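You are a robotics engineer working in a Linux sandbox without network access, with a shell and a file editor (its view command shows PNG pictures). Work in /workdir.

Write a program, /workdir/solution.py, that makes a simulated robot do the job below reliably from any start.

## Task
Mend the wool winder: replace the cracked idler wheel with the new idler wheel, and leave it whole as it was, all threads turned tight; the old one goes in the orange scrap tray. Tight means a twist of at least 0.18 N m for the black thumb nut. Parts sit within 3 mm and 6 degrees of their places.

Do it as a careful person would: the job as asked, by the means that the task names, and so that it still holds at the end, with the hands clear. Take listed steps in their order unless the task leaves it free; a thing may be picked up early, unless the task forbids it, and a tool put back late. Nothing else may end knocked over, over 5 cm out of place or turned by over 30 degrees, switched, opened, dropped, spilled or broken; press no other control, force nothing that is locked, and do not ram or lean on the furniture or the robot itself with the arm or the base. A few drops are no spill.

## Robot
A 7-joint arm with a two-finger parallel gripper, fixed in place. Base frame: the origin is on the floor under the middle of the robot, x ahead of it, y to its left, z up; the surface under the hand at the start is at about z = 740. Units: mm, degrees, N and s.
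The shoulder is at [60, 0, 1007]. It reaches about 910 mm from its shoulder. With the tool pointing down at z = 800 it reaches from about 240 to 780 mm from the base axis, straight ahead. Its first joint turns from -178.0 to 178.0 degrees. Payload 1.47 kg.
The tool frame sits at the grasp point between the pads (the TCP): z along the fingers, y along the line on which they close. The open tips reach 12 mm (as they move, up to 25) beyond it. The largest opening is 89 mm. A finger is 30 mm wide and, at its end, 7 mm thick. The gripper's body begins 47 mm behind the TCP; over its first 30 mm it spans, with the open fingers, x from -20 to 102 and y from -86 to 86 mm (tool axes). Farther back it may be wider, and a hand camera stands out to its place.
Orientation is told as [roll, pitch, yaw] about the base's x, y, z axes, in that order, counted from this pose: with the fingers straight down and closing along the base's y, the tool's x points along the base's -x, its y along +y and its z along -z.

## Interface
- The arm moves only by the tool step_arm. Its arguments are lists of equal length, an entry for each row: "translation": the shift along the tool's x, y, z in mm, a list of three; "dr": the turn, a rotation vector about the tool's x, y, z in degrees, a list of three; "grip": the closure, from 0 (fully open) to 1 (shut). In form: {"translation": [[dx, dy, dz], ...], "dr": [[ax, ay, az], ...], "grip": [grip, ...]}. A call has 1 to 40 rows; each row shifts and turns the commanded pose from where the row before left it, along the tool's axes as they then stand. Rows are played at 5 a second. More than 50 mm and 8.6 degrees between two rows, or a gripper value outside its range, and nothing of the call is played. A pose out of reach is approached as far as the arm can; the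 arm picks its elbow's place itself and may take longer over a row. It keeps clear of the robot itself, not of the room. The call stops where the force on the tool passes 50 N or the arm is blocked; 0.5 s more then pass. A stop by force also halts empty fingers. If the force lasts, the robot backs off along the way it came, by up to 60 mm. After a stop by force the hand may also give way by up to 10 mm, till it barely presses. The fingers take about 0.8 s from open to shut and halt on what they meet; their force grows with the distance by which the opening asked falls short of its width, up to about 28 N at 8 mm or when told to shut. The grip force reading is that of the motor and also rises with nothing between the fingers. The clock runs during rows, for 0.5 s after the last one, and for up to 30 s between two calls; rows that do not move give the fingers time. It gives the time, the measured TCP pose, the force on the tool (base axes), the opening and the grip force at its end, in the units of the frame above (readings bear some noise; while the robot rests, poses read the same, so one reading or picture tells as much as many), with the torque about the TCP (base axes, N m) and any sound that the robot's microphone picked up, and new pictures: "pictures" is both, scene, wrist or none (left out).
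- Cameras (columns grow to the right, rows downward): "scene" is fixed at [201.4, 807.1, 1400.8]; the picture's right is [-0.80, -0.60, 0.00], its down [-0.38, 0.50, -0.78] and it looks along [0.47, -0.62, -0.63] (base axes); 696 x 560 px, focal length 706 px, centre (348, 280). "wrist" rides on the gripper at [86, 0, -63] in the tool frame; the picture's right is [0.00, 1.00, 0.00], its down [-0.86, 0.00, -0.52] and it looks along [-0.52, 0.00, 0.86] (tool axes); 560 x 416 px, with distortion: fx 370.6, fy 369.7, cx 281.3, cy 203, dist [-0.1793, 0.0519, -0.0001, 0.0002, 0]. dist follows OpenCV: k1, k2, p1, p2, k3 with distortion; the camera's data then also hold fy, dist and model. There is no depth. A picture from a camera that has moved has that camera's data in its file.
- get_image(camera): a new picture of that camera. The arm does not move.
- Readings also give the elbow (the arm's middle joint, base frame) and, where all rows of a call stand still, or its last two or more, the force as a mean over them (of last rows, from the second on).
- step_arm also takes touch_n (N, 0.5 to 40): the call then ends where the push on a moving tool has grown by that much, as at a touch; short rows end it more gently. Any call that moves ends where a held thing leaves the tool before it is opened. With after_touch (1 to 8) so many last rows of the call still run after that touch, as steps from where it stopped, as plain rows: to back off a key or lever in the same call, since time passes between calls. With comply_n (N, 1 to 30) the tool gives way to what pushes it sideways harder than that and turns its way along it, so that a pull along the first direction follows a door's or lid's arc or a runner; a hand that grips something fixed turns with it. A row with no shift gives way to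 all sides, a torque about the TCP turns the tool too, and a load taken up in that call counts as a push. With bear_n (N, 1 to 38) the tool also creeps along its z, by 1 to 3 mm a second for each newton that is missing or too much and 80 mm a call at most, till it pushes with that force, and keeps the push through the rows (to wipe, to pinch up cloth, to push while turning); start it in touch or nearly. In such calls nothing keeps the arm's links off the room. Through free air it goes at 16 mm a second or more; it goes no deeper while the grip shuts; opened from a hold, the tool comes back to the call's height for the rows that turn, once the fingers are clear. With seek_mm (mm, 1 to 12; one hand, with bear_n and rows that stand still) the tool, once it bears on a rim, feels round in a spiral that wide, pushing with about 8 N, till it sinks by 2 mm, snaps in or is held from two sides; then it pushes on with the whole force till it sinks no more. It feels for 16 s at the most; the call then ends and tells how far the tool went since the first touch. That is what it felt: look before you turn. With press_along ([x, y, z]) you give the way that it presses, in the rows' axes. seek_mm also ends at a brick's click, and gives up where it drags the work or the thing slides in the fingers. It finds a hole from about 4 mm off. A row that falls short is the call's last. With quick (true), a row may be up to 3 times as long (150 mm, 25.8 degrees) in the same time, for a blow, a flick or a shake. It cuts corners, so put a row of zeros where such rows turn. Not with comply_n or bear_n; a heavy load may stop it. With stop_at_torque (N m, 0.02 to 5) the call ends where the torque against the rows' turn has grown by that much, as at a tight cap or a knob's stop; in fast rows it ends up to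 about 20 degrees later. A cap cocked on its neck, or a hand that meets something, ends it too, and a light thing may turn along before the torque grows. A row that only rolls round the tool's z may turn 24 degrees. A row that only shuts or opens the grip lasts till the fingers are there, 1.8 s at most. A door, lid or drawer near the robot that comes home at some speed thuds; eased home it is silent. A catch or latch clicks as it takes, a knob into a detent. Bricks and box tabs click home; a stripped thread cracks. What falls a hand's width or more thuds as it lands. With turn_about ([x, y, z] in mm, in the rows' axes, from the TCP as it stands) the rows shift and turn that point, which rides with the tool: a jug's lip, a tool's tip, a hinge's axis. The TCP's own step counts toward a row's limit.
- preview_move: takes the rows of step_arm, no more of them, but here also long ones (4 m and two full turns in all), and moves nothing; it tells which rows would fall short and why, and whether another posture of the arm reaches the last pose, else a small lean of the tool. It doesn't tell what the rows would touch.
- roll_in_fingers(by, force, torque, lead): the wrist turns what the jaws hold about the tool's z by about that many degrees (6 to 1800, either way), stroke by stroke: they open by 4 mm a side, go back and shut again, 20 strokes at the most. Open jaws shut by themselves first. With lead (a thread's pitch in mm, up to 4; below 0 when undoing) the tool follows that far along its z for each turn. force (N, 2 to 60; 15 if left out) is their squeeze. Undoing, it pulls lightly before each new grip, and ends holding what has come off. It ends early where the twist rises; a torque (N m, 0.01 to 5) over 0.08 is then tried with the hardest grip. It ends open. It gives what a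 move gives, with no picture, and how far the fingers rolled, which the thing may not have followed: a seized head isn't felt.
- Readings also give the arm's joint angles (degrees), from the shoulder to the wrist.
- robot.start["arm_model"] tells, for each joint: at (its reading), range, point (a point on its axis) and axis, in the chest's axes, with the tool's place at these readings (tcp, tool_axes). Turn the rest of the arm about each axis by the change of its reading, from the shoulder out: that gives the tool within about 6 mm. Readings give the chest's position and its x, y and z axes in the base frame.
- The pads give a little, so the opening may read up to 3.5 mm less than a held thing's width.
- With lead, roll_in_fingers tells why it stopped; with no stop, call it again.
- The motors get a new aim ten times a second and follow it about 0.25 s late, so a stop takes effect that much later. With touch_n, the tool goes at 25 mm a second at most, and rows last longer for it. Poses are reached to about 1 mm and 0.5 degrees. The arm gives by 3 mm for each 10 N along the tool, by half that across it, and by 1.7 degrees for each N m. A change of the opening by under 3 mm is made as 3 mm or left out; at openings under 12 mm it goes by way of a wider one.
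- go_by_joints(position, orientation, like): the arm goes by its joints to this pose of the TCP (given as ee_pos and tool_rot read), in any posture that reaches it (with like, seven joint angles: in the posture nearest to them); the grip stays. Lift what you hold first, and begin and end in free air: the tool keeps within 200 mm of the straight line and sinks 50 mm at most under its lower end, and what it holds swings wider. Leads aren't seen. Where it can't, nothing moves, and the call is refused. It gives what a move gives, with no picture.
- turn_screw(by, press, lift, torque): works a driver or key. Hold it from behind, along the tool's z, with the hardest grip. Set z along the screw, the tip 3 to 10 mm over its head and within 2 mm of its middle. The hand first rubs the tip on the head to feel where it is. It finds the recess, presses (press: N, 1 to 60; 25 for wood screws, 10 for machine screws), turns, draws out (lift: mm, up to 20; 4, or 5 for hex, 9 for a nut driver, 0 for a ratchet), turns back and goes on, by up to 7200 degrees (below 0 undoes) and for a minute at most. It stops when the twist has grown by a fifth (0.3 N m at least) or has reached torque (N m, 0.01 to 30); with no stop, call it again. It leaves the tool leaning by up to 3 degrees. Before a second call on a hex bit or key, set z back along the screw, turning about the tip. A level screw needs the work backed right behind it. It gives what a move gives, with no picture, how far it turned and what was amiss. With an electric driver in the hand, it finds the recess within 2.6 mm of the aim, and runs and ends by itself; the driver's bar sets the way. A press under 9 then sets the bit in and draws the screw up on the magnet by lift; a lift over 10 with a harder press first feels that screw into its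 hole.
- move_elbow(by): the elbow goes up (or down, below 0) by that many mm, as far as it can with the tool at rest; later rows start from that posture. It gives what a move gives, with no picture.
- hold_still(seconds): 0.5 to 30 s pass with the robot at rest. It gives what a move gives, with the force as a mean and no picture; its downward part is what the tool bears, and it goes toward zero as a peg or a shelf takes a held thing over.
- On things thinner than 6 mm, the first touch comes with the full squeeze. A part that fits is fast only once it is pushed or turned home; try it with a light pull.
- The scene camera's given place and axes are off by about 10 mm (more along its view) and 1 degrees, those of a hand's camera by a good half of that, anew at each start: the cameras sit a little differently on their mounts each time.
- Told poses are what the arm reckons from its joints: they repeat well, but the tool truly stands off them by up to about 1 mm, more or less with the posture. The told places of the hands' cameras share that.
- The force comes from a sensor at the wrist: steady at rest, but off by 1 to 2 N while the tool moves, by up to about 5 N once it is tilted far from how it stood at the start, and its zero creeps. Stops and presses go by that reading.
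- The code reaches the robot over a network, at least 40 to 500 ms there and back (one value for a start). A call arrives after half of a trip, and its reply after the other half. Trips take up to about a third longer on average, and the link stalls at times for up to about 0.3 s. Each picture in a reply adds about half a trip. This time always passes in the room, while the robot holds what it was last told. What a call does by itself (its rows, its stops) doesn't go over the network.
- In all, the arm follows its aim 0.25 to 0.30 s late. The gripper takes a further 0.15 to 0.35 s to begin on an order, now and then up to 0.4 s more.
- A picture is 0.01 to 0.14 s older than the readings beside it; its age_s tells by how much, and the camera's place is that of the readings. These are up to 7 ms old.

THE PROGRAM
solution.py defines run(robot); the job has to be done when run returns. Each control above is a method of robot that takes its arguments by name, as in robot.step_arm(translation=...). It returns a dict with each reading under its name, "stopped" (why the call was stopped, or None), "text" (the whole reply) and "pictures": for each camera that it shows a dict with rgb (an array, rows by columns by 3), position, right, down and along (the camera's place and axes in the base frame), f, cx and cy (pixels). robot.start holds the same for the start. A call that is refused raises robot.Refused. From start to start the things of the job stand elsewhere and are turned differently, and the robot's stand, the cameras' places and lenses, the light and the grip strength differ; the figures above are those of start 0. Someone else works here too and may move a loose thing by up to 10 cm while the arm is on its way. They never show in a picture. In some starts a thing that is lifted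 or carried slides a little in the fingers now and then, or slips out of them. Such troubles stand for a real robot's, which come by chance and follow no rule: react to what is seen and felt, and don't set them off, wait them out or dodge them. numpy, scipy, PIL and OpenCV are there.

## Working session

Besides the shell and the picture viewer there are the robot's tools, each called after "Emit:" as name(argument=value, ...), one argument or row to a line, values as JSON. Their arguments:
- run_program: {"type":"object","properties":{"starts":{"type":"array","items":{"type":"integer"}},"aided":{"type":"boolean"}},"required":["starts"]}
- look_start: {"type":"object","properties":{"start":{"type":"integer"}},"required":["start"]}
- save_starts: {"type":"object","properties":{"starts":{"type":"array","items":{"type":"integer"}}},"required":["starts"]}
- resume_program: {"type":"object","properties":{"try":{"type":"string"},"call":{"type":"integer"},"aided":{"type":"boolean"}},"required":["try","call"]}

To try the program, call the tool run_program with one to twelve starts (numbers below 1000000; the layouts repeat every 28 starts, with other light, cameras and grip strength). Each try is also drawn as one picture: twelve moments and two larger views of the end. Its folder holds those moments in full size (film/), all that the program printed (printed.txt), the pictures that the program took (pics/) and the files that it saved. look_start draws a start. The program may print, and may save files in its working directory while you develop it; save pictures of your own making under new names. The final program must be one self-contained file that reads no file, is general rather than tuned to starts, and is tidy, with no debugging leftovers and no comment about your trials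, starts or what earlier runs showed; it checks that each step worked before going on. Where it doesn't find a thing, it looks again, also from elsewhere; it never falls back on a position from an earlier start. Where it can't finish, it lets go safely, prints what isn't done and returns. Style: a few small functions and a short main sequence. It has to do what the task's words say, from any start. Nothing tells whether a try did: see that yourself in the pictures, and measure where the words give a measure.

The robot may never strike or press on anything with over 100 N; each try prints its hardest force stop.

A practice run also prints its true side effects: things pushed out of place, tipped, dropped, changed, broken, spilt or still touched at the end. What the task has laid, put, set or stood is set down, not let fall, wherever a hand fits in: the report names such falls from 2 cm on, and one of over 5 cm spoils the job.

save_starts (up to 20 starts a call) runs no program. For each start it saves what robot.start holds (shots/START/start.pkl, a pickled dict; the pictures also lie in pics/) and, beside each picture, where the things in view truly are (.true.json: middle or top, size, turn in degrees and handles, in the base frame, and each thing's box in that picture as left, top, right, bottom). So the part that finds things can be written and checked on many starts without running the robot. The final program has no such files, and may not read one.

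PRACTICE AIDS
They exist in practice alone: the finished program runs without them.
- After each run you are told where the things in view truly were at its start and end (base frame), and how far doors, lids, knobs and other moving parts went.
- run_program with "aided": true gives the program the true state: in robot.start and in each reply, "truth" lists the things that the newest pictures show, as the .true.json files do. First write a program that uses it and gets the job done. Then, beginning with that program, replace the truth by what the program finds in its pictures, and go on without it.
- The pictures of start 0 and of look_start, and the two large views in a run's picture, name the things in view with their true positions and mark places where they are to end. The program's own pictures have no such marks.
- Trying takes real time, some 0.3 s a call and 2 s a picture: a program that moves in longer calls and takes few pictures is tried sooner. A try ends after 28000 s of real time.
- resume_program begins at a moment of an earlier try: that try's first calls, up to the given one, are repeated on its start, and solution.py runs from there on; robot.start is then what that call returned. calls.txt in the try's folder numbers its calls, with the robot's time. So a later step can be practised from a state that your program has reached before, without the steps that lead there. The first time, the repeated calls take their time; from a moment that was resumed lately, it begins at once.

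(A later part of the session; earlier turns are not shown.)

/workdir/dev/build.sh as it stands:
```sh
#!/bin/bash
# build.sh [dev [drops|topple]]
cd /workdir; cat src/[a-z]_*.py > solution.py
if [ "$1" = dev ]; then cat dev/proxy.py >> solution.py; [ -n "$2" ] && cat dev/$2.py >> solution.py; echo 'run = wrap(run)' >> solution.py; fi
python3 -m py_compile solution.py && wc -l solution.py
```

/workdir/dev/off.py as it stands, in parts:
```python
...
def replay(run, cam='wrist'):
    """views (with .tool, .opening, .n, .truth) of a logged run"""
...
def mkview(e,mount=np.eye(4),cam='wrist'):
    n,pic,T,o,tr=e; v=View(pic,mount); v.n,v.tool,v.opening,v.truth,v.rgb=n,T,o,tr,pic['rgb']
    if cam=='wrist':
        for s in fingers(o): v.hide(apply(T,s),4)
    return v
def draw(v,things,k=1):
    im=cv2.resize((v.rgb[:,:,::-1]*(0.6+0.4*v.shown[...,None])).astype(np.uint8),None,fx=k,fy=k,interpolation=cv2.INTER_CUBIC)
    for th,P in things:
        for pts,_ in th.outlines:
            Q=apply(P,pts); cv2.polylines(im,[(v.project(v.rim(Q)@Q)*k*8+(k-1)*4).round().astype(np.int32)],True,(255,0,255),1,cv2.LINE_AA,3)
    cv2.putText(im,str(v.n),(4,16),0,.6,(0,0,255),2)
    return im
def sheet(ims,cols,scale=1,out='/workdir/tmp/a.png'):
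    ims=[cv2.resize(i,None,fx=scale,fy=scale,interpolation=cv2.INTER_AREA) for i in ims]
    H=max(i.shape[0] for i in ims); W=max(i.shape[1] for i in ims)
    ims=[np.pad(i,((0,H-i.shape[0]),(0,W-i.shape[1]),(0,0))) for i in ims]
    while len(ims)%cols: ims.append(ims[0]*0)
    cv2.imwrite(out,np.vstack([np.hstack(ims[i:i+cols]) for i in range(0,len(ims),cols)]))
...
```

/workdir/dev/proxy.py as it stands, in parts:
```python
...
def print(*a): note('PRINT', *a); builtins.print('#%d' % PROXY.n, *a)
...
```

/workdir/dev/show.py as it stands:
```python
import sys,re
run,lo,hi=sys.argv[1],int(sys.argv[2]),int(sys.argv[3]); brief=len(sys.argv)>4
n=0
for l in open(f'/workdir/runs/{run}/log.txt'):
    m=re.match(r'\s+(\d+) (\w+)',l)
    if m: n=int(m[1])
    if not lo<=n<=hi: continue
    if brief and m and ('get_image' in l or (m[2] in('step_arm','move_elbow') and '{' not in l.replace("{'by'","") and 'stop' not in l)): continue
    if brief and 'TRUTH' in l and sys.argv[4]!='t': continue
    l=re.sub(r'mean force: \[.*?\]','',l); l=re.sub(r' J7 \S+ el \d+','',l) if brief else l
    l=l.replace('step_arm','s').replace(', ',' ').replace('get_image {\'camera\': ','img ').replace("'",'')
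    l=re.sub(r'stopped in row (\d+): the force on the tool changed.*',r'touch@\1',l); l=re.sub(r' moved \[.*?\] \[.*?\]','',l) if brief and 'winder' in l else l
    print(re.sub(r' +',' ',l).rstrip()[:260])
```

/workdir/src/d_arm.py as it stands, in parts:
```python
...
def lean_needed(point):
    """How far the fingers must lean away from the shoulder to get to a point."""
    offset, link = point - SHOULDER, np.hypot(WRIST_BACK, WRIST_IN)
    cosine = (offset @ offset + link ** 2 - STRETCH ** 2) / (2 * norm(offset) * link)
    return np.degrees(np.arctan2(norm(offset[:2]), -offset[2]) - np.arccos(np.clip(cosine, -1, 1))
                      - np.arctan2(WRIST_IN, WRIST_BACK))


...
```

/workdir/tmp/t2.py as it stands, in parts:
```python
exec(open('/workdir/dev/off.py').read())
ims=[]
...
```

Emit:
run_program(
  starts=[90,91,95,98,99,102,103,106],
  aided=true,
)

```text
start 90: the program ran to its end; ended at 902 s after 305 calls; force stops 0; side effects: none; picture: runs/022_start90/film.png
truly, at the start (base frame, mm): wool winder base middle [670.0, 331.0, 791.0], turned -71.0 degrees; crank wheel middle [646.0, 402.0, 784.0], turned -71.0 degrees; cone spindle middle [686.0, 286.0, 795.0], turned -71.0 degrees; new idler wheel middle [636.0, 593.0, 751.0], turned -60.0 degrees; wheel guard middle [670.0, 331.0, 782.0], turned -71.0 degrees; blue winding cone middle [686.0, 286.0, 850.0], turned -71.0 degrees; black thumb nut middle [670.0, 331.0, 793.0], turned -71.0 degrees; cracked idler wheel middle [670.0, 331.0, 770.0], turned -71.0 degrees; orange scrap tray inside top [641.0, 42.0, 744.0], turned -119.0 degrees; orange scrap tray middle [641.0, 42.0, 755.0], turned -119.0 degrees
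truly, at the end (base frame, mm): wool winder base middle [670.0, 331.0, 791.0], turned -71.0 degrees; crank wheel middle [645.0, 402.0, 784.0], turned -71.0 degrees; cone spindle middle [686.0, 285.0, 795.0], turned -71.0 degrees; new idler wheel middle [670.0, 331.0, 770.0], turned -26.0 degrees; wheel guard middle [670.0, 331.0, 782.0], turned -71.0 degrees; blue winding cone middle [685.0, 285.0, 850.0], turned 165.0 degrees; black thumb nut middle [670.0, 331.0, 793.0], turned -78.0 degrees; cracked idler wheel middle [642.0, 41.0, 751.0], turned -29.0 degrees; orange scrap tray inside top [642.0, 42.0, 744.0], turned -119.0 degrees; winder leaflet middle [885.0, 297.0, 873.0], turned -90.0 degrees; orange scrap tray middle [642.0, 42.0, 755.0], turned -119.0 degrees; white spares dish middle [636.0, 593.0, 744.0], turned -60.0 degrees
#258 blue winding cone: it has slipped out of the fingers
#306 real 1495.1938753128052 cpu 20.194163602

start 91: the program ran to its end; ended at 776 s after 354 calls; force stops 0; side effects: none; picture: runs/022_start91/film.png
truly, at the start (base frame, mm): wool winder base middle [678.0, 76.0, 791.0], turned -86.0 degrees; crank wheel middle [673.0, 150.0, 784.0], turned -86.0 degrees; cone spindle middle [682.0, 27.0, 795.0], turned -86.0 degrees; new idler wheel middle [650.0, 335.0, 751.0], turned -96.0 degrees; wheel guard middle [678.0, 76.0, 782.0], turned -86.0 degrees; blue winding cone middle [682.0, 27.0, 850.0], turned -86.0 degrees; black thumb nut middle [678.0, 76.0, 793.0], turned -86.0 degrees; cracked idler wheel middle [678.0, 76.0, 770.0], turned -86.0 degrees; orange scrap tray inside top [666.0, -247.0, 744.0], turned -72.0 degrees
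truly, at the end (base frame, mm): wool winder base middle [678.0, 76.0, 791.0], turned -86.0 degrees; crank wheel middle [673.0, 150.0, 784.0], turned -86.0 degrees; cone spindle middle [682.0, 27.0, 795.0], turned -85.0 degrees; new idler wheel middle [650.0, 335.0, 751.0], turned -96.0 degrees; wheel guard middle [678.0, 76.0, 782.0], turned -86.0 degrees; blue winding cone middle [347.0, -20.0, 767.0], turned 103.0 degrees; black thumb nut middle [678.0, 76.0, 793.0], turned -86.0 degrees; cracked idler wheel middle [678.0, 76.0, 770.0], turned -86.0 degrees; orange scrap tray inside top [666.0, -247.0, 744.0], turned -72.0 degrees; orange scrap tray middle [666.0, -247.0, 755.0], turned -72.0 degrees; winder leaflet middle [914.0, 93.0, 873.0], turned -89.0 degrees
#49 blue winding cone: it has slipped out of the fingers
#93 blue winding cone: the blue winding cone is nowhere to be seen
#145 blue winding cone: the blue winding cone is nowhere to be seen
#197 blue winding cone: the blue winding cone is nowhere to be seen
#251 blue winding cone: the blue winding cone is nowhere to be seen
#305 blue winding cone: the blue winding cone is nowhere to be seen
#351 blue winding cone: that place is out of reach
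#355 Not done: take off the blue winding cone
#355 Not done: take off the black thumb nut
#355 Not done: take off the wheel guard
#355 Not done: scrap the cracked idler wheel
#355 Not done: put on the new idler wheel
#355 Not done: put on the wheel guard
#355 Not done: put on the black thumb nut
#355 Not done: put on the blue winding cone
#355 real 713.6938626766205 cpu 46.260731653

start 95: the program ran to its end; ended at 1090 s after 334 calls; force stops 0; side effects: none; picture: runs/022_start95/film.png
truly, at the start (base frame, mm): wool winder base middle [538.0, 158.0, 791.0], turned 104.0 degrees; crank wheel middle [556.0, 85.0, 784.0], turned 104.0 degrees; cone spindle middle [526.0, 205.0, 795.0], turned 104.0 degrees; new idler wheel middle [622.0, -98.0, 751.0], turned 118.0 degrees; wheel guard middle [538.0, 158.0, 782.0], turned 104.0 degrees; blue winding cone middle [526.0, 205.0, 850.0], turned 104.0 degrees; black thumb nut middle [538.0, 158.0, 793.0], turned 104.0 degrees; cracked idler wheel middle [538.0, 158.0, 770.0], turned 104.0 degrees; orange scrap tray inside top [568.0, 448.0, 744.0], turned 113.0 degrees; winder leaflet middle [337.0, 298.0, 873.0], turned 91.0 degrees
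truly, at the end (base frame, mm): wool winder base middle [537.0, 158.0, 791.0], turned 104.0 degrees; crank wheel middle [556.0, 85.0, 784.0], turned 104.0 degrees; cone spindle middle [526.0, 205.0, 795.0], turned 104.0 degrees; new idler wheel middle [538.0, 158.0, 770.0], turned 102.0 degrees; wheel guard middle [538.0, 158.0, 782.0], turned -139.0 degrees; blue winding cone middle [526.0, 204.0, 850.0], turned 104.0 degrees; black thumb nut middle [537.0, 158.0, 793.0], turned 170.0 degrees; cracked idler wheel middle [568.0, 448.0, 751.0], turned -157.0 degrees; orange scrap tray inside top [568.0, 448.0, 744.0], turned 113.0 degrees; winder leaflet middle [337.0, 298.0, 873.0], turned 91.0 degrees; orange scrap tray middle [568.0, 448.0, 755.0], turned 113.0 degrees
#165 wheel guard: it has slipped out of the fingers
#244 black thumb nut: it has slipped out of the fingers
#335 real 1768.8033421039581 cpu 23.651376119

start 98: the program ran to its end; ended at 307 s after 163 calls; force stops 0; side effects: none; picture: runs/022_start98/film.png
truly, at the start (base frame, mm): wool winder base middle [608.0, 290.0, 791.0], turned 142.0 degrees; crank wheel middle [667.0, 245.0, 784.0], turned 142.0 degrees; cone spindle middle [570.0, 320.0, 795.0], turned 142.0 degrees; new idler wheel middle [817.0, 158.0, 751.0], turned 105.0 degrees; wheel guard middle [608.0, 290.0, 782.0], turned 142.0 degrees; blue winding cone middle [570.0, 320.0, 850.0], turned 142.0 degrees; black thumb nut middle [608.0, 290.0, 793.0], turned 142.0 degrees; cracked idler wheel middle [608.0, 290.0, 770.0], turned 142.0 degrees; orange scrap tray inside top [417.0, 562.0, 744.0], turned 133.0 degrees; winder leaflet middle [471.0, 152.0, 873.0], turned 136.0 degrees; orange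 scrap tray middle [417.0, 562.0, 755.0], turned 133.0 degrees
truly, at the end (base frame, mm): wool winder base middle [608.0, 290.0, 791.0], turned 142.0 degrees; crank wheel middle [667.0, 245.0, 784.0], turned 142.0 degrees; cone spindle middle [570.0, 320.0, 795.0], turned 141.0 degrees; new idler wheel middle [817.0, 158.0, 751.0], turned 105.0 degrees; wheel guard middle [608.0, 290.0, 782.0], turned 142.0 degrees; blue winding cone middle [641.0, 468.0, 767.0], turned 160.0 degrees; black thumb nut middle [608.0, 290.0, 793.0], turned 142.0 degrees; cracked idler wheel middle [608.0, 290.0, 770.0], turned 142.0 degrees; orange scrap tray inside top [417.0, 562.0, 744.0], turned 133.0 degrees; winder leaflet middle [471.0, 152.0, 873.0], turned 136.0 degrees; white spares dish middle [817.0, 158.0, 744.0], turned 105.0 degrees
#48 blue winding cone: it has slipped out of the fingers
#59 blue winding cone: that place is out of reach
#78 blue winding cone: that place is out of reach
#97 blue winding cone: that place is out of reach
#118 blue winding cone: that place is out of reach
#139 blue winding cone: that place is out of reach
#160 blue winding cone: that place is out of reach
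#164 Not done: take off the blue winding cone
#164 Not done: take off the black thumb nut
#164 Not done: take off the wheel guard
#164 Not done: scrap the cracked idler wheel
#164 Not done: put on the new idler wheel
#164 Not done: put on the wheel guard
#164 Not done: put on the black thumb nut
#164 Not done: put on the blue winding cone
#164 real 269.21164202690125 cpu 21.496334967

start 99: the program ran to its end; ended at 862 s after 272 calls; force stops 0; side effects: none; picture: runs/022_start99/film.png
truly, at the start (base frame, mm): wool winder base middle [507.0, 395.0, 791.0], turned 155.0 degrees; crank wheel middle [575.0, 364.0, 784.0], turned 155.0 degrees; cone spindle middle [463.0, 416.0, 795.0], turned 155.0 degrees; new idler wheel middle [777.0, 208.0, 751.0], turned 115.0 degrees; wheel guard middle [507.0, 395.0, 782.0], turned 155.0 degrees; blue winding cone middle [463.0, 416.0, 850.0], turned 155.0 degrees; black thumb nut middle [507.0, 395.0, 793.0], turned 155.0 degrees; cracked idler wheel middle [507.0, 395.0, 770.0], turned 155.0 degrees; orange scrap tray inside top [348.0, 572.0, 744.0], turned 120.0 degrees; winder leaflet middle [378.0, 217.0, 873.0], turned 136.0 degrees; orange scrap tray middle [348.0, 572.0, 755.0], turned 120.0 degrees
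truly, at the end (base frame, mm): wool winder base middle [507.0, 395.0, 791.0], turned 155.0 degrees; crank wheel middle [575.0, 364.0, 784.0], turned 155.0 degrees; cone spindle middle [463.0, 416.0, 795.0], turned 155.0 degrees; new idler wheel middle [507.0, 396.0, 770.0], turned 85.0 degrees; wheel guard middle [508.0, 396.0, 782.0], turned 155.0 degrees; blue winding cone middle [463.0, 416.0, 850.0], turned 155.0 degrees; black thumb nut middle [507.0, 395.0, 793.0], turned 144.0 degrees; cracked idler wheel middle [348.0, 572.0, 751.0], turned -149.0 degrees; orange scrap tray inside top [348.0, 572.0, 744.0], turned 120.0 degrees; winder leaflet middle [378.0, 217.0, 873.0], turned 136.0 degrees; orange scrap tray middle [348.0, 572.0, 755.0], turned 120.0 degrees
#273 real 1415.908415555954 cpu 16.881637749

start 102: the program ran to its end; ended at 366 s after 165 calls; force stops 0; side effects: none; picture: runs/022_start102/film.png
truly, at the start (base frame, mm): wool winder base middle [440.0, -492.0, 791.0], turned 59.0 degrees; crank wheel middle [401.0, -556.0, 784.0], turned 59.0 degrees; cone spindle middle [465.0, -451.0, 795.0], turned 59.0 degrees; new idler wheel middle [256.0, -659.0, 751.0], turned 40.0 degrees; wheel guard middle [440.0, -492.0, 782.0], turned 59.0 degrees; blue winding cone middle [465.0, -451.0, 850.0], turned 59.0 degrees; black thumb nut middle [440.0, -492.0, 793.0], turned 59.0 degrees; cracked idler wheel middle [440.0, -492.0, 770.0], turned 59.0 degrees; orange scrap tray inside top [659.0, -263.0, 744.0], turned 69.0 degrees; winder leaflet middle [284.0, -307.0, 873.0], turned 45.0 degrees
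truly, at the end (base frame, mm): wool winder base middle [440.0, -492.0, 791.0], turned 59.0 degrees; crank wheel middle [401.0, -556.0, 784.0], turned 59.0 degrees; cone spindle middle [466.0, -451.0, 795.0], turned 58.0 degrees; new idler wheel middle [256.0, -659.0, 751.0], turned 40.0 degrees; wheel guard middle [440.0, -492.0, 782.0], turned 59.0 degrees; blue winding cone middle [594.0, -527.0, 766.0], turned 40.0 degrees; black thumb nut middle [440.0, -492.0, 793.0], turned 59.0 degrees; cracked idler wheel middle [440.0, -492.0, 770.0], turned 59.0 degrees; orange scrap tray inside top [659.0, -263.0, 744.0], turned 69.0 degrees; winder leaflet middle [284.0, -307.0, 873.0], turned 45.0 degrees; white spares dish middle [256.0, -659.0, 744.0], turned 40.0 degrees; orange scrap tray middle [659.0, -263.0, 755.0], turned 69.0 degrees
#50 blue winding cone: it has slipped out of the fingers
#61 blue winding cone: that place is out of reach
#80 blue winding cone: that place is out of reach
#99 blue winding cone: that place is out of reach
#120 blue winding cone: that place is out of reach
#141 blue winding cone: that place is out of reach
#162 blue winding cone: that place is out of reach
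#166 Not done: take off the blue winding cone
#166 Not done: take off the black thumb nut
#166 Not done: take off the wheel guard
#166 Not done: scrap the cracked idler wheel
#166 Not done: put on the new idler wheel
#166 Not done: put on the wheel guard
#166 Not done: put on the black thumb nut
#166 Not done: put on the blue winding cone
#166 real 306.45236802101135 cpu 22.222304943

start 103: the program ran to its end; ended at 452 s after 230 calls; force stops 0; side effects: none; picture: runs/022_start103/film.png
truly, at the start (base frame, mm): wool winder base middle [573.0, 328.0, 791.0], turned 120.0 degrees; crank wheel middle [610.0, 264.0, 784.0], turned 120.0 degrees; cone spindle middle [549.0, 370.0, 795.0], turned 120.0 degrees; new idler wheel middle [856.0, 240.0, 751.0], turned 117.0 degrees; wheel guard middle [573.0, 328.0, 782.0], turned 120.0 degrees; blue winding cone middle [549.0, 370.0, 850.0], turned 120.0 degrees; black thumb nut middle [573.0, 328.0, 793.0], turned 120.0 degrees; cracked idler wheel middle [573.0, 328.0, 770.0], turned 120.0 degrees; orange scrap tray inside top [415.0, 514.0, 744.0], turned 134.0 degrees; orange scrap tray middle [415.0, 514.0, 755.0], turned 134.0 degrees
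truly, at the end (base frame, mm): wool winder base middle [573.0, 328.0, 791.0], turned 120.0 degrees; crank wheel middle [610.0, 264.0, 784.0], turned 120.0 degrees; cone spindle middle [549.0, 370.0, 795.0], turned 120.0 degrees; new idler wheel middle [856.0, 240.0, 751.0], turned 117.0 degrees; wheel guard middle [573.0, 328.0, 782.0], turned 120.0 degrees; blue winding cone middle [622.0, 182.0, 766.0], turned 100.0 degrees; black thumb nut middle [573.0, 328.0, 793.0], turned 120.0 degrees; cracked idler wheel middle [573.0, 328.0, 770.0], turned 120.0 degrees; orange scrap tray inside top [415.0, 514.0, 744.0], turned 134.0 degrees; winder leaflet middle [427.0, 173.0, 873.0], turned 136.0 degrees; orange scrap tray middle [415.0, 514.0, 755.0], turned 134.0 degrees
#49 blue winding cone: it has slipped out of the fingers
#93 blue winding cone: the blue winding cone is nowhere to be seen
#145 blue winding cone: the blue winding cone is nowhere to be seen
#164 blue winding cone: that place is out of reach
#185 blue winding cone: that place is out of reach
#206 blue winding cone: that place is out of reach
#227 blue winding cone: that place is out of reach
#231 Not done: take off the blue winding cone
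#231 Not done: take off the black thumb nut
#231 Not done: take off the wheel guard
#231 Not done: scrap the cracked idler wheel
#231 Not done: put on the new idler wheel
#231 Not done: put on the wheel guard
#231 Not done: put on the black thumb nut
#231 Not done: put on the blue winding cone
#231 real 389.4948298931122 cpu 30.123171046

start 106: the program ran to its end; ended at 852 s after 272 calls; force stops 0; side effects: none; picture: runs/022_start106/film.png
truly, at the start (base frame, mm): wool winder base middle [600.0, 122.0, 791.0], turned 92.0 degrees; crank wheel middle [603.0, 47.0, 784.0], turned 92.0 degrees; cone spindle middle [598.0, 170.0, 795.0], turned 92.0 degrees; new idler wheel middle [639.0, -191.0, 751.0], turned 62.0 degrees; wheel guard middle [600.0, 122.0, 782.0], turned 92.0 degrees; blue winding cone middle [598.0, 170.0, 850.0], turned 92.0 degrees; black thumb nut middle [600.0, 122.0, 793.0], turned 92.0 degrees; cracked idler wheel middle [600.0, 122.0, 770.0], turned 92.0 degrees; orange scrap tray inside top [597.0, 399.0, 744.0], turned 104.0 degrees; winder leaflet middle [416.0, 70.0, 873.0], turned 90.0 degrees; white spares dish middle [639.0, -191.0, 744.0], turned 62.0 degrees
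truly, at the end (base frame, mm): wool winder base middle [600.0, 122.0, 791.0], turned 92.0 degrees; crank wheel middle [603.0, 47.0, 784.0], turned 92.0 degrees; cone spindle middle [599.0, 170.0, 795.0], turned 91.0 degrees; new idler wheel middle [639.0, -191.0, 751.0], turned 62.0 degrees; wheel guard middle [600.0, 121.0, 782.0], turned 95.0 degrees; blue winding cone middle [734.0, 106.0, 784.0], turned 90.0 degrees; black thumb nut middle [634.0, 148.0, 768.0], turned 91.0 degrees; cracked idler wheel middle [600.0, 122.0, 770.0], turned 91.0 degrees; orange scrap tray inside top [597.0, 399.0, 744.0], turned 104.0 degrees; winder leaflet middle [416.0, 70.0, 873.0], turned 90.0 degrees; orange scrap tray middle [597.0, 399.0, 755.0], turned 104.0 degrees
#51 blue winding cone: it has slipped out of the fingers
#104 black thumb nut: it has slipped out of the fingers
#124 black thumb nut: it was not between the fingers
#153 black thumb nut: it was not between the fingers
#183 black thumb nut: it was not between the fingers
#212 black thumb nut: it was not between the fingers
#240 black thumb nut: it was not between the fingers
#269 black thumb nut: it was not between the fingers
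#273 Not done: take off the black thumb nut
#273 Not done: take off the wheel guard
#273 Not done: scrap the cracked idler wheel
#273 Not done: put on the new idler wheel
#273 Not done: put on the wheel guard
#273 Not done: put on the black thumb nut
#273 Not done: put on the blue winding cone
#273 real 1104.235624551773 cpu 25.699385237
```

```bash
cd /workdir && dev/build.sh && cmp solution.py tmp/final_v1.py; for d in runs/022_*; do echo == $d; grep -E "LANDED|Not done" $d/log.txt | awk '!/Not done/ || !n++' | cut -c1-110; done
```

```text
1158 solution.py
== runs/022_start102
LANDED ('blue winding cone', 'take_off') ([594.0, -527.0, 766.0], 107)
PRINT Not done: take off the blue winding cone
== runs/022_start103
LANDED ('blue winding cone', 'take_off') ([622.0, 182.0, 766.0], 107)
PRINT Not done: take off the blue winding cone
== runs/022_start106
LANDED ('blue winding cone', 'take_off') ([598.0, 170.0, 850.0], 0)
LANDED ('black thumb nut', 'take_off') ([634.0, 148.0, 768.0], 0)
PRINT Not done: take off the black thumb nut
== runs/022_start90
LANDED ('blue winding cone', 'put_on') ([502.0, 329.0, 784.0], 0)
== runs/022_start91
LANDED ('blue winding cone', 'take_off') ([347.0, -20.0, 767.0], 107)
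PRINT Not done: take off the blue winding cone
== runs/022_start95
LANDED ('wheel guard', 'put_on') ([521.0, 102.0, 780.0], 2)
LANDED ('black thumb nut', 'put_on') ([647.0, 122.0, 746.0], 0)
== runs/022_start98
LANDED ('blue winding cone', 'take_off') ([641.0, 468.0, 767.0], 107)
PRINT Not done: take off the blue winding cone
== runs/022_start99
```

```bash
cd /workdir && python3 dev/show.py 022_start106 104 270 b | grep -E "touch@|SPOT black" | sed 's/ F .* o / o /' | cut -c1-130 | head -20; for s in 91 103; do grep -E "search toppled|SPOT toppled" runs/022_start$s/log.txt | cut -c1-100 | head -6; done; cat > tmp/t15.py <<'E'
exec(open('/workdir/dev/off.py').read())
ims=[]
for run,lo in (('022_start91',49),('022_start98',48),('022_start103',49),('022_start106',104)):
    E=[e for e in replay(run)[0] if e[0]>lo]
    ims+=[draw(mkview(e),[]) for e in (E[:4] if lo<100 else E[2:6])]
sheet(ims,4,0.55)
for r in (700,720,740,760,800,850): print(r, round(lean_needed(np.array([60+r,0,785.])),1))
E
python3 tmp/t15.py
```

```text
 SPOT black thumb nut True like 0.88 err [ 0.7 0.9 -0. ] z -1.0 tilt 0.0/0
 SPOT black thumb nut True like 0.79 err [-0.2 1.9 -0. ] z -1.0 tilt 0.0/0
 123 s 7 {touch_n: 5} t 469.5 p [634.6 150.1 809.1] r [0.1 0.2 119.8] o 44.9 touch@3
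 SPOT black thumb nut True like 0.89 err [ 0.6 1.2 -0. ] z -1.0 tilt 0.0/0
 SPOT black thumb nut True like 0.80 err [-0.7 0.3 -0. ] z -1.0 tilt 0.0/0
 152 s 7 {touch_n: 5} t 542.4 p [633.8 148.5 808.6] r [0.0 0.1 179.9] o 44.9 touch@3
 SPOT black thumb nut True like 0.89 err [ 0.5 1.2 -0. ] z -1.0 tilt 0.0/0
 SPOT black thumb nut True like 0.74 err [ 0.7 -0. -0. ] z -1.0 tilt 0.0/0
 182 s 7 {touch_n: 5} t 622.6 p [632.5 138.3 813.0] r [-0.2 29.8 -105.0] o 45.2 touch@3
 SPOT black thumb nut True like 0.90 err [ 0.4 1. -0. ] z -1.0 tilt 0.0/0
 SPOT black thumb nut True like 0.81 err [-0.8 0.5 -0. ] z -1.0 tilt 0.0/0
 211 s 7 {touch_n: 5} t 696.5 p [633.7 148.4 808.4] r [0.1 -0.1 -179.9] o 45.2 touch@3
 SPOT black thumb nut True like 0.89 err [ 0.5 1.2 -0. ] z -1.0 tilt 0.0/0
 SPOT black thumb nut True like 0.79 err [-0. 1.4 -0. ] z -1.0 tilt 0.0/0
 239 s 7 {touch_n: 5} t 768.7 p [634.5 149.4 809.2] r [-0.2 0.0 119.8] o 45.2 touch@3
 SPOT black thumb nut True like 0.89 err [ 0.7 1.3 -0. ] z -1.0 tilt 0.0/0
 SPOT black thumb nut True like 0.82 err [-0.9 0.7 -0. ] z -1.0 tilt 0.0/0
 268 s 7 {touch_n: 5} t 841.9 p [633.8 149.0 808.6] r [0.1 -0.2 -179.9] o 45.2 touch@3
      search toppled blue winding cone 4 0.76 [383.3 -14.2 740. ] 
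      SPOT toppled blue winding cone False
      search toppled blue winding cone 4 0.64 [667.  320.2 758. ] 
      SPOT toppled blue winding cone False
      search toppled blue winding cone 4 0.66 [638.5 323.  758. ] 
      SPOT toppled blue winding cone False
      search toppled blue winding cone 4 0.93 [639.  178.4 740. ] 
      SPOT toppled blue winding cone False
      search toppled blue winding cone 4 0.92 [641.8 179.6 740. ] 
      SPOT toppled blue winding cone False
      search toppled blue winding cone 4 0.86 [636.3 178.6 740. ] 
      SPOT toppled blue winding cone True like 0.92 
700 -3.5
720 1.0
740 5.7
760 10.6
800 21.2
850 39.1
```

View /workdir/tmp/a.png

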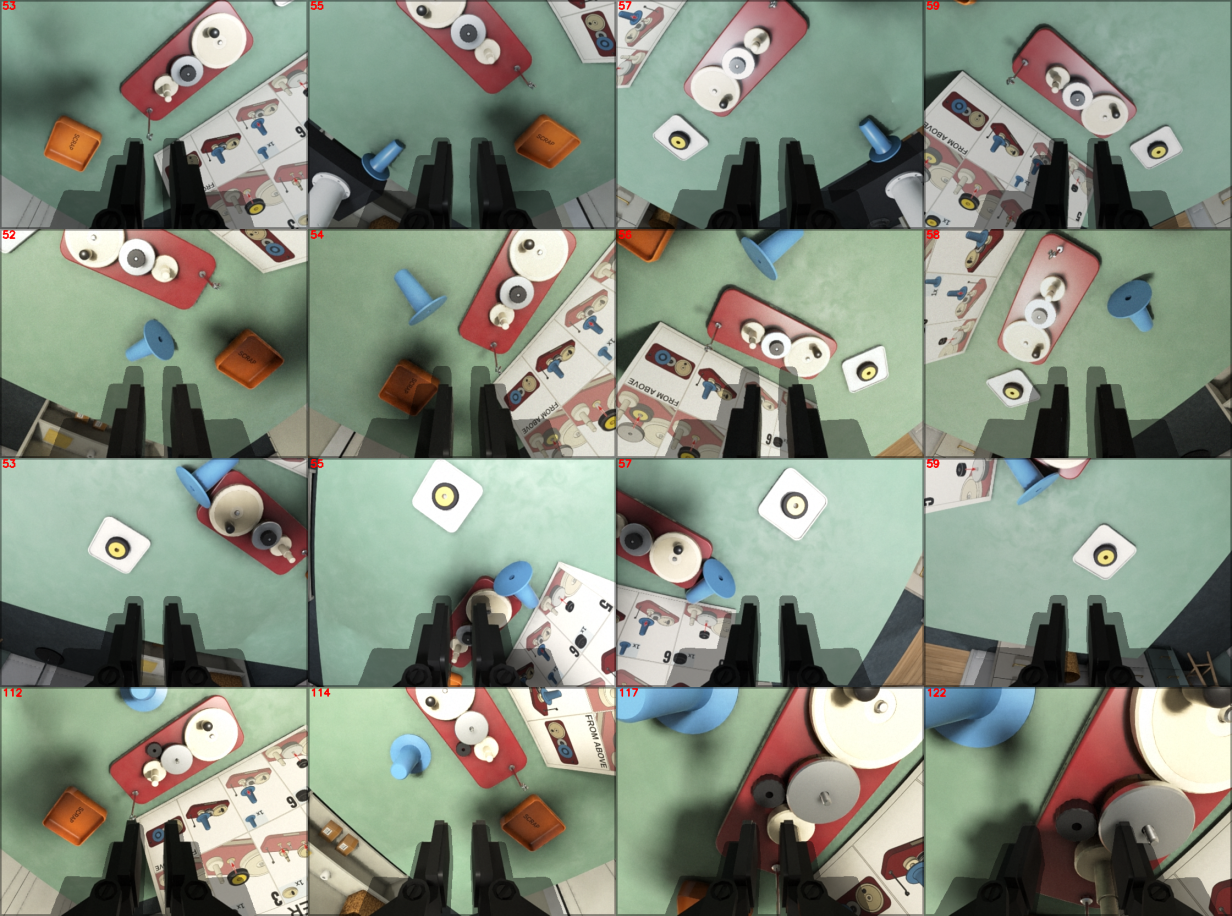

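```bash
cd /workdir && ls && ls src dev && cmp solution.py tmp/final_v1.py && wc -l solution.py src/*
```

```text
__pycache__
dev
pics
runs
shots
solution.py
src
start0
tmp
dev:
base.py
build.sh
common.py
drops.py
e1.py
e2.py
e3.py
e4.py
e5.py
e6.py
e7.py
e8.py
mont.py
off.py
proxy.py
shares.py
show.py
stat.py
topple.py
trouble.py
util.py
x1.py

src:
a_geometry.py
b_things.py
c_vision.py
d_arm.py
e_bench.py
f_job.py
  1158 solution.py
    70 src/a_geometry.py
   156 src/b_things.py
   206 src/c_vision.py
   160 src/d_arm.py
   268 src/e_bench.py
   298 src/f_job.py
  2316 total
```

```bash
cd /workdir && sed -n 1,420p solution.py
```

```text
"""Mends the wool winder: takes off cone, thumb nut and guard, swaps the idler wheel and builds it up again.

Lengths are in mm, angles in degrees, and poses are 4 x 4 matrices in the base frame.
"""
from contextlib import suppress
from dataclasses import dataclass, replace
from itertools import product

import cv2
import numpy as np
from scipy.ndimage import gaussian_filter1d
from scipy.optimize import least_squares
from scipy.spatial.transform import Rotation

TABLE = 740.0
UP = np.array([0.0, 0.0, 1.0])
FINGERS_DOWN = np.diag([-1.0, 1.0, -1.0, 1.0])
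inv, norm = np.linalg.inv, np.linalg.norm


# ------------------------------------------------------------------ poses

def pose(shift=(0, 0, 0), turn=(0, 0, 0)):
    """The pose with this origin and this rotation vector."""
    matrix = np.eye(4)
    matrix[:3, :3] = Rotation.from_rotvec(turn, degrees=True).as_matrix()
    matrix[:3, 3] = shift
    return matrix


def turn_of(matrix):
    return Rotation.from_matrix(matrix[:3, :3]).as_rotvec(degrees=True)


def apply(matrix, points):
    return np.asarray(points, float) @ matrix[:3, :3].T + matrix[:3, 3]


def raised(matrix, height):
    return pose(height * UP) @ matrix


def between(start, goal, step):
    """The poses that lead straight to a goal, a step and 8 degrees apart at the most."""
    change = inv(start) @ goal
    count = int(max(norm(change[:3, 3]) / step, norm(turn_of(change)) / 8)) + 1
    return [start @ pose(part * change[:3, 3], part * turn_of(change)) for part in np.arange(1, count + 1) / count]


def wrapped(angle):
    return (angle + 180) % 360 - 180


def bearing(vector):
    return np.degrees(np.arctan2(vector[1], vector[0]))


def swing(start, end):
    """The rotation vector that takes one unit vector to another by the shortest way."""
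    axis = np.cross(start, end)
    return axis / max(norm(axis), 1e-9) * np.degrees(np.arctan2(norm(axis), start @ end))


def grid(centre, reach, step):
    """The table points within reach of a centre."""
    ticks = np.arange(-(reach // step), reach // step + 1) * step
    offsets = np.array([(x, y, 0.0) for x in ticks for y in ticks])
    return offsets[norm(offsets, axis=1) <= reach] + [centre[0], centre[1], TABLE]


# ------------------------------------------------------------------ the things of the job

def rings(*profile, box=(0, 0), x=0.0, count=48):
    """Points on rings (radius, height), drawn round a rectangle of these half sides that is centred at x."""
    angles = (np.arange(count) + 0.5) * 2 * np.pi / count
    out = np.stack([np.cos(angles), np.sin(angles)], axis=1)
    middle = np.sign(out) * box + [x, 0]
    return np.concatenate([np.c_[middle + radius * out, np.full(count, height)] for radius, height in profile])


def strip(*corners, count=8):
    """Points along the lines from corner to corner."""
    return np.concatenate([np.linspace(a, b, count) for a, b in zip(corners, corners[1:])])


def frame(half_x, half_y, height):
    return strip(*[(half_x * x, half_y * y, height) for x, y in ((1, 1), (-1, 1), (-1, -1), (1, -1), (1, 1))])


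def marks(*profile, x=0.0):
    return rings(*profile, x=x, count=12)


@dataclass
class Block:
    """An upright prism with round corners; with a floor it is an open dish."""
    radius: float
    top: float
    centre: tuple = (0, 0)
    box: tuple = (0, 0)
    floor: float = None

    def beside(self, points):
        corner = np.abs(points[..., :2] - self.centre) - self.box
        return norm(np.maximum(corner, 0), axis=-1) + np.minimum(corner.max(axis=-1), 0) - self.radius

    def distance(self, points):
        side, above = self.beside(points), np.maximum(points[..., 2] - self.top, -points[..., 2])
        solid = np.hypot(np.maximum(side, 0), np.maximum(above, 0)) + np.minimum(np.maximum(side, above), 0)
        return solid if self.floor is None else np.maximum(solid, -side - 5)


class Easel:
    """The leaflet's leaning board and its foot, with a margin all round."""

    @staticmethod
    def distance(points):
        x, y, z = np.moveaxis(points, -1, 0)
        return np.max([np.abs(x) - 210, 0.451 * z - 0.892 * (y + 97), y + 0.2 * z - 97, z - 265], axis=0) - 10


@dataclass(eq=False)
class Thing:
    """Marks (points, colour) serve the search, outlines (points, colour) the exact fit, blocks the planning."""
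    name: str
    marks: list
    outlines: list
    blocks: list
    yaws: range = range(1)    # that the search tries
    step: float = 6           # of the search's grid
    least: float = 0.55       # likeness that a find must have


@dataclass(eq=False)
class Part(Thing):
    """A round part with its origin in its foot."""
    radius: float = 0
    height: float = 0
    width: float = 0      # where it is gripped
    tips: float = 0       # height of the fingertips over its foot
    seat: tuple = ()      # place of its foot on the winder
    post: float = 58      # height of the post that it goes on
    sag: float = 10       # allowed for its sliding down in the fingers


def wheel(name, hub, tyre):
    return Part(name,
                [(marks((9, 14), (14, 14)), hub), (marks((22, 14)), tyre), (marks((17.5, 14)), "edge")],
                [(rings((17.6, 14)), hub), (rings((5.4, 14)), None), (rings((26, 1.5), (26, 12.5)), tyre)],
                [Block(26, 14)], least=0.38, radius=26, height=14, width=52, tips=2.5, seat=(0, 0, 23))


@dataclass(eq=False)
class Toppled(Part):
    """A part that lies on its side, with its origin under the place where it is gripped."""
    part: Part = None
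    lie: np.ndarray = None    # the part's own pose in this frame


def toppled(part, lie, profile, colour, **sizes):
    """The part in this pose; the profile's rings (radius, height) lie well inside it."""
    outlines = [(apply(lie, points), shade) for points, shade in part.outlines if shade]
    solid = np.concatenate([points for points, _ in outlines])
    radius, height = norm(solid[:, :2], axis=1).max(), solid[:, 2].max()
    signs = [(apply(lie, marks(*profile)), colour)] + [(marks((radius + gap, 10)), "no " + colour) for gap in (8, 16)]
    return Toppled("toppled " + part.name, signs, outlines, [Block(radius, height)], least=0.65,
                   radius=part.radius, height=height, width=part.width, part=part, lie=lie, **sizes)


CRANK_X, SPINDLE_X = -74.5, 48.5
WINDER = Thing(
    "wool winder",
    [(np.r_[strip((-30, 47, 21), (115, 47, 21)), strip((-30, -47, 21), (115, -47, 21)),
            strip((115, -35, 21), (115, 35, 21), count=4)], "red"),
     (marks((15, 37), (38, 37), x=CRANK_X), "pale"), (frame(150, 76, 0), "green")],
    [(rings((22.5, 0), (22.5, 20), (21.5, 21), box=(107.2, 33.2)), "red"),
     (rings((48, 23), (48, 36.2), x=CRANK_X), "pale"), (rings((22, 23), (22, 35), x=SPINDLE_X), "plain")],
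    [Block(22, 21, box=(108, 34)), Block(48, 37, (CRANK_X, 0)), Block(22, 35, (SPINDLE_X, 0)),
     Block(8, 87, (SPINDLE_X, 0)), Block(4, 58), Block(16, 122, (114, 22)), Block(38, 65, (CRANK_X, 0))],
    yaws=range(0, 360, 15), step=20, least=0.38)
TRAY = Thing(
    "orange scrap tray",
    [(frame(55, 45, 25), "orange"), (frame(35, 30, 10), "orange"), (frame(85, 75, 10), "green")],
    [(rings((13, 0), (13, 30), box=(51.5, 41.5)), "no green")],
    [Block(13, 30, box=(52, 42), floor=4)], yaws=range(0, 180, 15), step=16)
DISH = Thing(
    "spares dish",
    [(frame(44, 44, 4), "pale"), (frame(68, 68, 0), "green")],
    [(rings((16, 0), (16, 8), box=(39, 39)), "pale")],
    [Block(16, 8, box=(39, 39), floor=4)], yaws=range(0, 90, 15), step=12)
BOARD = np.array([(-210, -97, 0), (210, -97, 0), (210, 37, 265), (-210, 37, 265)], float)
LEAFLET = Thing(
    "leaflet",
    [(strip((-195, -89, 15), (195, -89, 15), count=24), "pale"),
     (strip((-200, -112, 0), (200, -112, 0), count=24), "green"),
     (np.r_[strip((-228, -105, 0), (-228, -90, 15)), strip((228, -105, 0), (228, -90, 15))], "green"),
     (np.concatenate([strip((-190, y, 2 * y + 194), (190, y, 2 * y + 194)) for y in (-80, -50, -20, 10)]), "print"),
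     (strip(*BOARD, BOARD[0], count=12), "print")],
    [(BOARD, "paper")], [Easel], yaws=range(0, 360, 10), step=24, least=0.45)
CONE = Part(
    "blue winding cone",
    [(marks((32, 4)), "blue"), (marks((8, 45), (8, 85)), "blue"), (marks((52, 2)), "no blue")],
    [(rings((41.2, 0), (41.2, 4)), "blue"), (rings((19, 15), (15.5, 86), (13, 89)), "blue")],
    [Block(42, 8), Block(20, 89)],
    radius=42, height=89, width=36, tips=37, seat=(SPINDLE_X, 0, 66), post=87, sag=30)
NUT = Part(
    "black thumb nut",
    [(marks((6, 13), (10, 13)), "black"), (marks((13.5, 13)), "edge"), (marks((24, 7)), "no black")],
    [(rings((13.5, 0), (13.5, 12.5)), "black"), (rings((3, 13)), None)],
    [Block(14, 13)], least=0.45, radius=14, height=13, width=27, tips=2, seat=(0, 0, 46))
GUARD = Part(
    "wheel guard",
    [(marks((12, 8), (22, 8)), "plain"), (marks((28.5, 8)), "edge"), (marks((3.6, 8)), "edge"),
     (marks((14, 8), (20, 8)), "no edge")],
    [(rings((28.2, 7.6)), "plain"), (rings((3.6, 8)), None)],
    [Block(29, 8)], radius=29, height=8, width=58, tips=1.2, seat=(0, 0, 38))
OLD_WHEEL = wheel("cracked idler wheel", "plain", "brown")
NEW_WHEEL = wheel("new idler wheel", "yellow", "black")
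PARTS = (NEW_WHEEL, OLD_WHEEL, GUARD, NUT, CONE)
TOPPLED = {NUT: toppled(NUT, pose((6.5, 0, 13.5), (0, -90, 0)), [(11, 2), (11, 11)], "black",
                        tips=3, yaws=range(0, 180, 20)),
           CONE: toppled(CONE, pose((48, 0, 40.5), (0, -107, 0)), [(36, 2), (12, 45), (10, 80)], "blue",
                         tips=15, yaws=range(0, 360, 20), step=12)}
WHOLE_WINDER = replace(WINDER, outlines=WINDER.outlines[:2] + [(CONE.outlines[0][0] + CONE.seat, "blue")])


# ------------------------------------------------------------------ pictures

def ramp(value, low, high):
    return np.clip((value - low) / (high - low), 0, 1)


def balanced(rgb):
    """The picture with its colour cast and exposure evened out on the green table top."""
    rgb = rgb.astype(np.float32) / 255
    hue, sat, val = cv2.split(cv2.cvtColor(rgb, cv2.COLOR_RGB2HSV))
    table = (hue > 70) & (hue < 185) & (sat > 0.1) & (val > 0.25)
    if table.mean() < 0.02:
        return rgb
    table &= val >= np.median(val[table])
    return rgb * (np.array([0.56, 0.66, 0.56]) / np.median(rgb[table], axis=0)).astype(np.float32)


def colour_masks(rgb, glare):
    """For each colour name, how well each pixel matches it, from 0 to 1. Glare may cover any colour."""
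    hue, sat, val = cv2.split(cv2.cvtColor(cv2.GaussianBlur(rgb, (0, 0), 1.0), cv2.COLOR_RGB2HSV))

    def tint(middle, spread, least):
        return ramp(np.abs(wrapped(hue - middle)), spread + 5, spread - 5) * ramp(sat, 0.7 * least, 1.3 * least)

    masks = {"green": tint(125, 45, 0.085), "red": tint(-2, 16, 0.25), "orange": tint(26, 14, 0.55),
             "yellow": tint(54, 14, 0.27), "blue": tint(208, 22, 0.2),
             "brown": tint(30, 16, 0.2) * ramp(sat, 0.65, 0.55)}
    masks["plain"] = (1 - masks["green"]) * ramp(sat, 0.32, 0.2)
    masks["pale"] = masks["plain"] * ramp(val, 0.35, 0.55)
    masks["paper"] = (1 - masks["green"]) * ramp(val, 0.15, 0.3)
    masks["black"] = np.maximum(masks["plain"] * ramp(val, 0.7, 0.3), ramp(val, 0.14, 0.08))
    smooth = cv2.GaussianBlur(np.sqrt(rgb), (0, 0), 1.2)
    slope = np.hypot(norm(np.gradient(smooth, axis=0), axis=2), norm(np.gradient(smooth, axis=1), axis=2))
    masks["edge"] = cv2.dilate(ramp(slope, 0.008, 0.025), np.ones((3, 3), np.uint8))
    masks["print"] = masks["paper"] * ramp(cv2.GaussianBlur(masks["edge"], (0, 0), 8), 0.05, 0.3)
    masks.update({"no " + name: 1 - mask for name, mask in masks.items()})
    masks.update({name: np.maximum(masks[name], 0.4 * glare) for name in ("red", "yellow", "blue", "black")})
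    return masks


def pixels(image, at):
    """The image's values at these places; zero outside it."""
    at = at.astype(np.float32)
    return cv2.remap(image, at[..., 0], at[..., 1], cv2.INTER_LINEAR)


class View:
    """A picture and its camera; mount is the camera's true pose within its told one."""

    def __init__(self, picture, mount=np.eye(4)):
        axes = Rotation.from_matrix(np.array([picture[axis] for axis in ("right", "down", "along")]).T)
        self.told, self.mount = pose(picture["position"], axes.as_rotvec(degrees=True)), mount
        self.focus = np.array([picture["f"], picture.get("fy", picture["f"])])
        self.centre = np.array([picture["cx"], picture["cy"]])
        self.bend = picture.get("dist", (0, 0))[:2]
        rgb = balanced(picture["rgb"])
        glare = ramp(picture["rgb"].min(axis=2).astype(np.float32), 170, 230)
        self.tones, self.masks = np.sqrt(rgb), colour_masks(rgb, glare)
        self.shown = np.pad(np.ones(np.subtract(rgb.shape[:2], 6), np.float32), 3)

    def rays(self, points):
        local = apply(inv(self.told @ self.mount), points)
        return np.clip(local[..., :2] / np.maximum(local[..., 2:], 1e-3), -3, 3)

    def project(self, points):
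        rays = self.rays(points)
        square = (rays ** 2).sum(axis=-1, keepdims=True)
        return rays * (1 + self.bend[0] * square + self.bend[1] * square ** 2) * self.focus + self.centre

    def rim(self, points, count=72):
        """Evenly spaced places on a convex solid's silhouette, as weights of its points."""
        rays = self.rays(points).astype(np.float32)
        hull = cv2.convexHull(rays, returnPoints=False)[:, 0]
        hull = np.r_[hull, hull[0]]
        length = np.r_[0, np.cumsum(norm(np.diff(rays[hull], axis=0), axis=1) + 1e-9)]
        place = np.interp(np.linspace(0, length[-1], count, endpoint=False), length, np.arange(len(hull)))
        corner, share = place.astype(int), place[:, None] % 1
        weights = np.eye(len(points))
        return weights[hull[corner]] * (1 - share) + weights[hull[corner + 1]] * share

    def hide(self, points, margin=2):
        """Leaves out what a convex solid covers."""
        outline = self.project(self.rim(points) @ points).round().astype(np.int32)
        cv2.fillPoly(self.shown, [outline], 0)
        cv2.polylines(self.shown, [outline], True, 0, 2 * margin)

    def count(self, points, colour):
        """For each row of points, the shares that show this colour and that are seen at all."""
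        at = self.project(points)
        shown = pixels(self.shown, at)
        return (pixels(self.masks[colour], at) * shown).mean(axis=-1), shown.mean(axis=-1)

    def edges(self, points, colour, reach):
        """Looks for a solid's edge within reach of its silhouette."""
        rim = self.rim(points) @ points
        at = self.project(rim)
        along = np.roll(at, -1, axis=0) - np.roll(at, 1, axis=0)
        normals = along[:, ::-1] * [1, -1] / np.maximum(norm(along, axis=1, keepdims=True), 1e-9)
        normals *= np.sign(((at - at.mean(axis=0)) * normals).sum())
        scale = self.focus[0] / norm(rim - self.told[:3, 3], axis=1).mean()
        reach = max(round(scale * min(reach, 0.3 * np.ptp(rim, axis=0).max())), 2)
        steps = np.arange(-reach - 3, reach + 3.1, 0.25)
        lines = at[:, None] + steps[:, None] * normals[:, None]
        shown = pixels(self.shown, lines[:, 12:-12])
        slope = 4 * norm(gaussian_filter1d(pixels(self.tones, lines), 3, axis=1, order=1), axis=2)[:, 12:-12] * shown
        due = shown[:, 4 * reach] > 0.5
        if colour:
            match = pixels(self.masks[colour], lines)
            slope *= match[:, :-24] * (1 - 0.7 * match[:, 24:])
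            due &= match[:, 4 * reach:4 * reach + 25].min(axis=1) < 0.7
        best = slope.argmax(axis=1)
        found = (slope.max(axis=1) > 0.006) & (best > 0) & (best < 8 * reach) & (shown[:, 4 * reach] > 0.5)
        edge = at + steps[best + 12, None] * normals
        return Sighting(self, rim[found], normals[found], edge[found], reach, due[found], due.sum())


@dataclass
class Sighting:
    """Points of a silhouette and the edges found for them; due are those that colour sets off from their ground."""
    view: View
    rim: np.ndarray
    normals: np.ndarray
    edge: np.ndarray
    reach: int
    due: np.ndarray
    all_due: int

    def misses(self, move):
        return ((self.view.project(apply(move, self.rim)) - self.edge) * self.normals).sum(axis=1)


def share(views, points, colour):
    """For each row of points, the share that shows this colour; what is barely seen gets a low one."""
    matching, seen = np.sum([view.count(points, colour) for view in views], axis=0)
    return (matching + 0.05) / (seen + 0.2)


def likeness(views, thing, centres, yaw):
    """How much it looks as if the thing stood at each of these centres, from 0 to 1."""
    shares = [share(views, centres[:, None] + apply(pose(turn=yaw * UP), points), colour)
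              for points, colour in thing.marks]
    return np.prod(shares, axis=0) ** (1 / len(shares))


def resembles(views, thing, place):
    return likeness(views, thing, place[None, :3, 3], bearing(place[:, 0]))[0]


def search(views, thing, centres):
    """The thing's likeliest poses near these centres, the best first."""
    def best_of(spots, yaws):
        scores = np.array([likeness(views, thing, spots, yaw) for yaw in yaws])
        return scores.max(axis=0), np.array(yaws)[scores.argmax(axis=0)]

    def refined(centre, yaw):
        for shrink in (3, 9):
            spots = grid(centre, 3.7 * thing.step / shrink, thing.step / shrink) + (centre[2] - TABLE) * UP
            near = yaw + np.arange(-3, 4) * thing.yaws.step / shrink
            scores, yaws = best_of(spots, near if len(thing.yaws) > 1 else [0])
            centre, yaw = spots[scores.argmax()], yaws[scores.argmax()]
        return pose(centre, yaw * UP), scores.max()

    rough, headings = best_of(centres, thing.yaws)
    finds = []
    while rough.max() > 0 and len(finds) < 12:
        top = rough.argmax()
        finds.append(refined(centres[top], headings[top]))
        rough[norm(centres - centres[top], axis=1) < 1.5 * thing.step] = 0
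    return [place for place, _ in sorted(finds, key=lambda find: -find[1])]


def fit(views, thing, guess, spread, reach, mount_spread=(0,) * 6):
    """Fits the thing's outlines to the edges in the views; gives its pose and the share of its outlines that fits.

    spread tells how far it may lie from the guess, along and about the guess's axes. With mount_spread
    the camera's mount is fitted too, and left in the views.
    """
    spreads = np.r_[spread, mount_spread]
    free, mount = np.flatnonzero(spreads), views[0].mount

    def placed(values):
        change = np.zeros(12)
        change[free] = values * spreads[free]
        for view in views if any(mount_spread) else []:
            view.mount = mount @ pose(change[6:9], change[9:])
        return guess @ pose(change[:3], change[3:6])

    def misses(values):
        move = placed(values) @ inv(current)
        gaps = np.concatenate([4 * sighting.misses(move) / sighting.reach for sighting in sightings])
        return np.r_[np.sign(gaps) * np.sqrt(np.log1p(gaps ** 2)), values]

    values = np.zeros(len(free))
    for band in np.geomspace(reach, 0.9, 3 if reach < 6 else 5):
```

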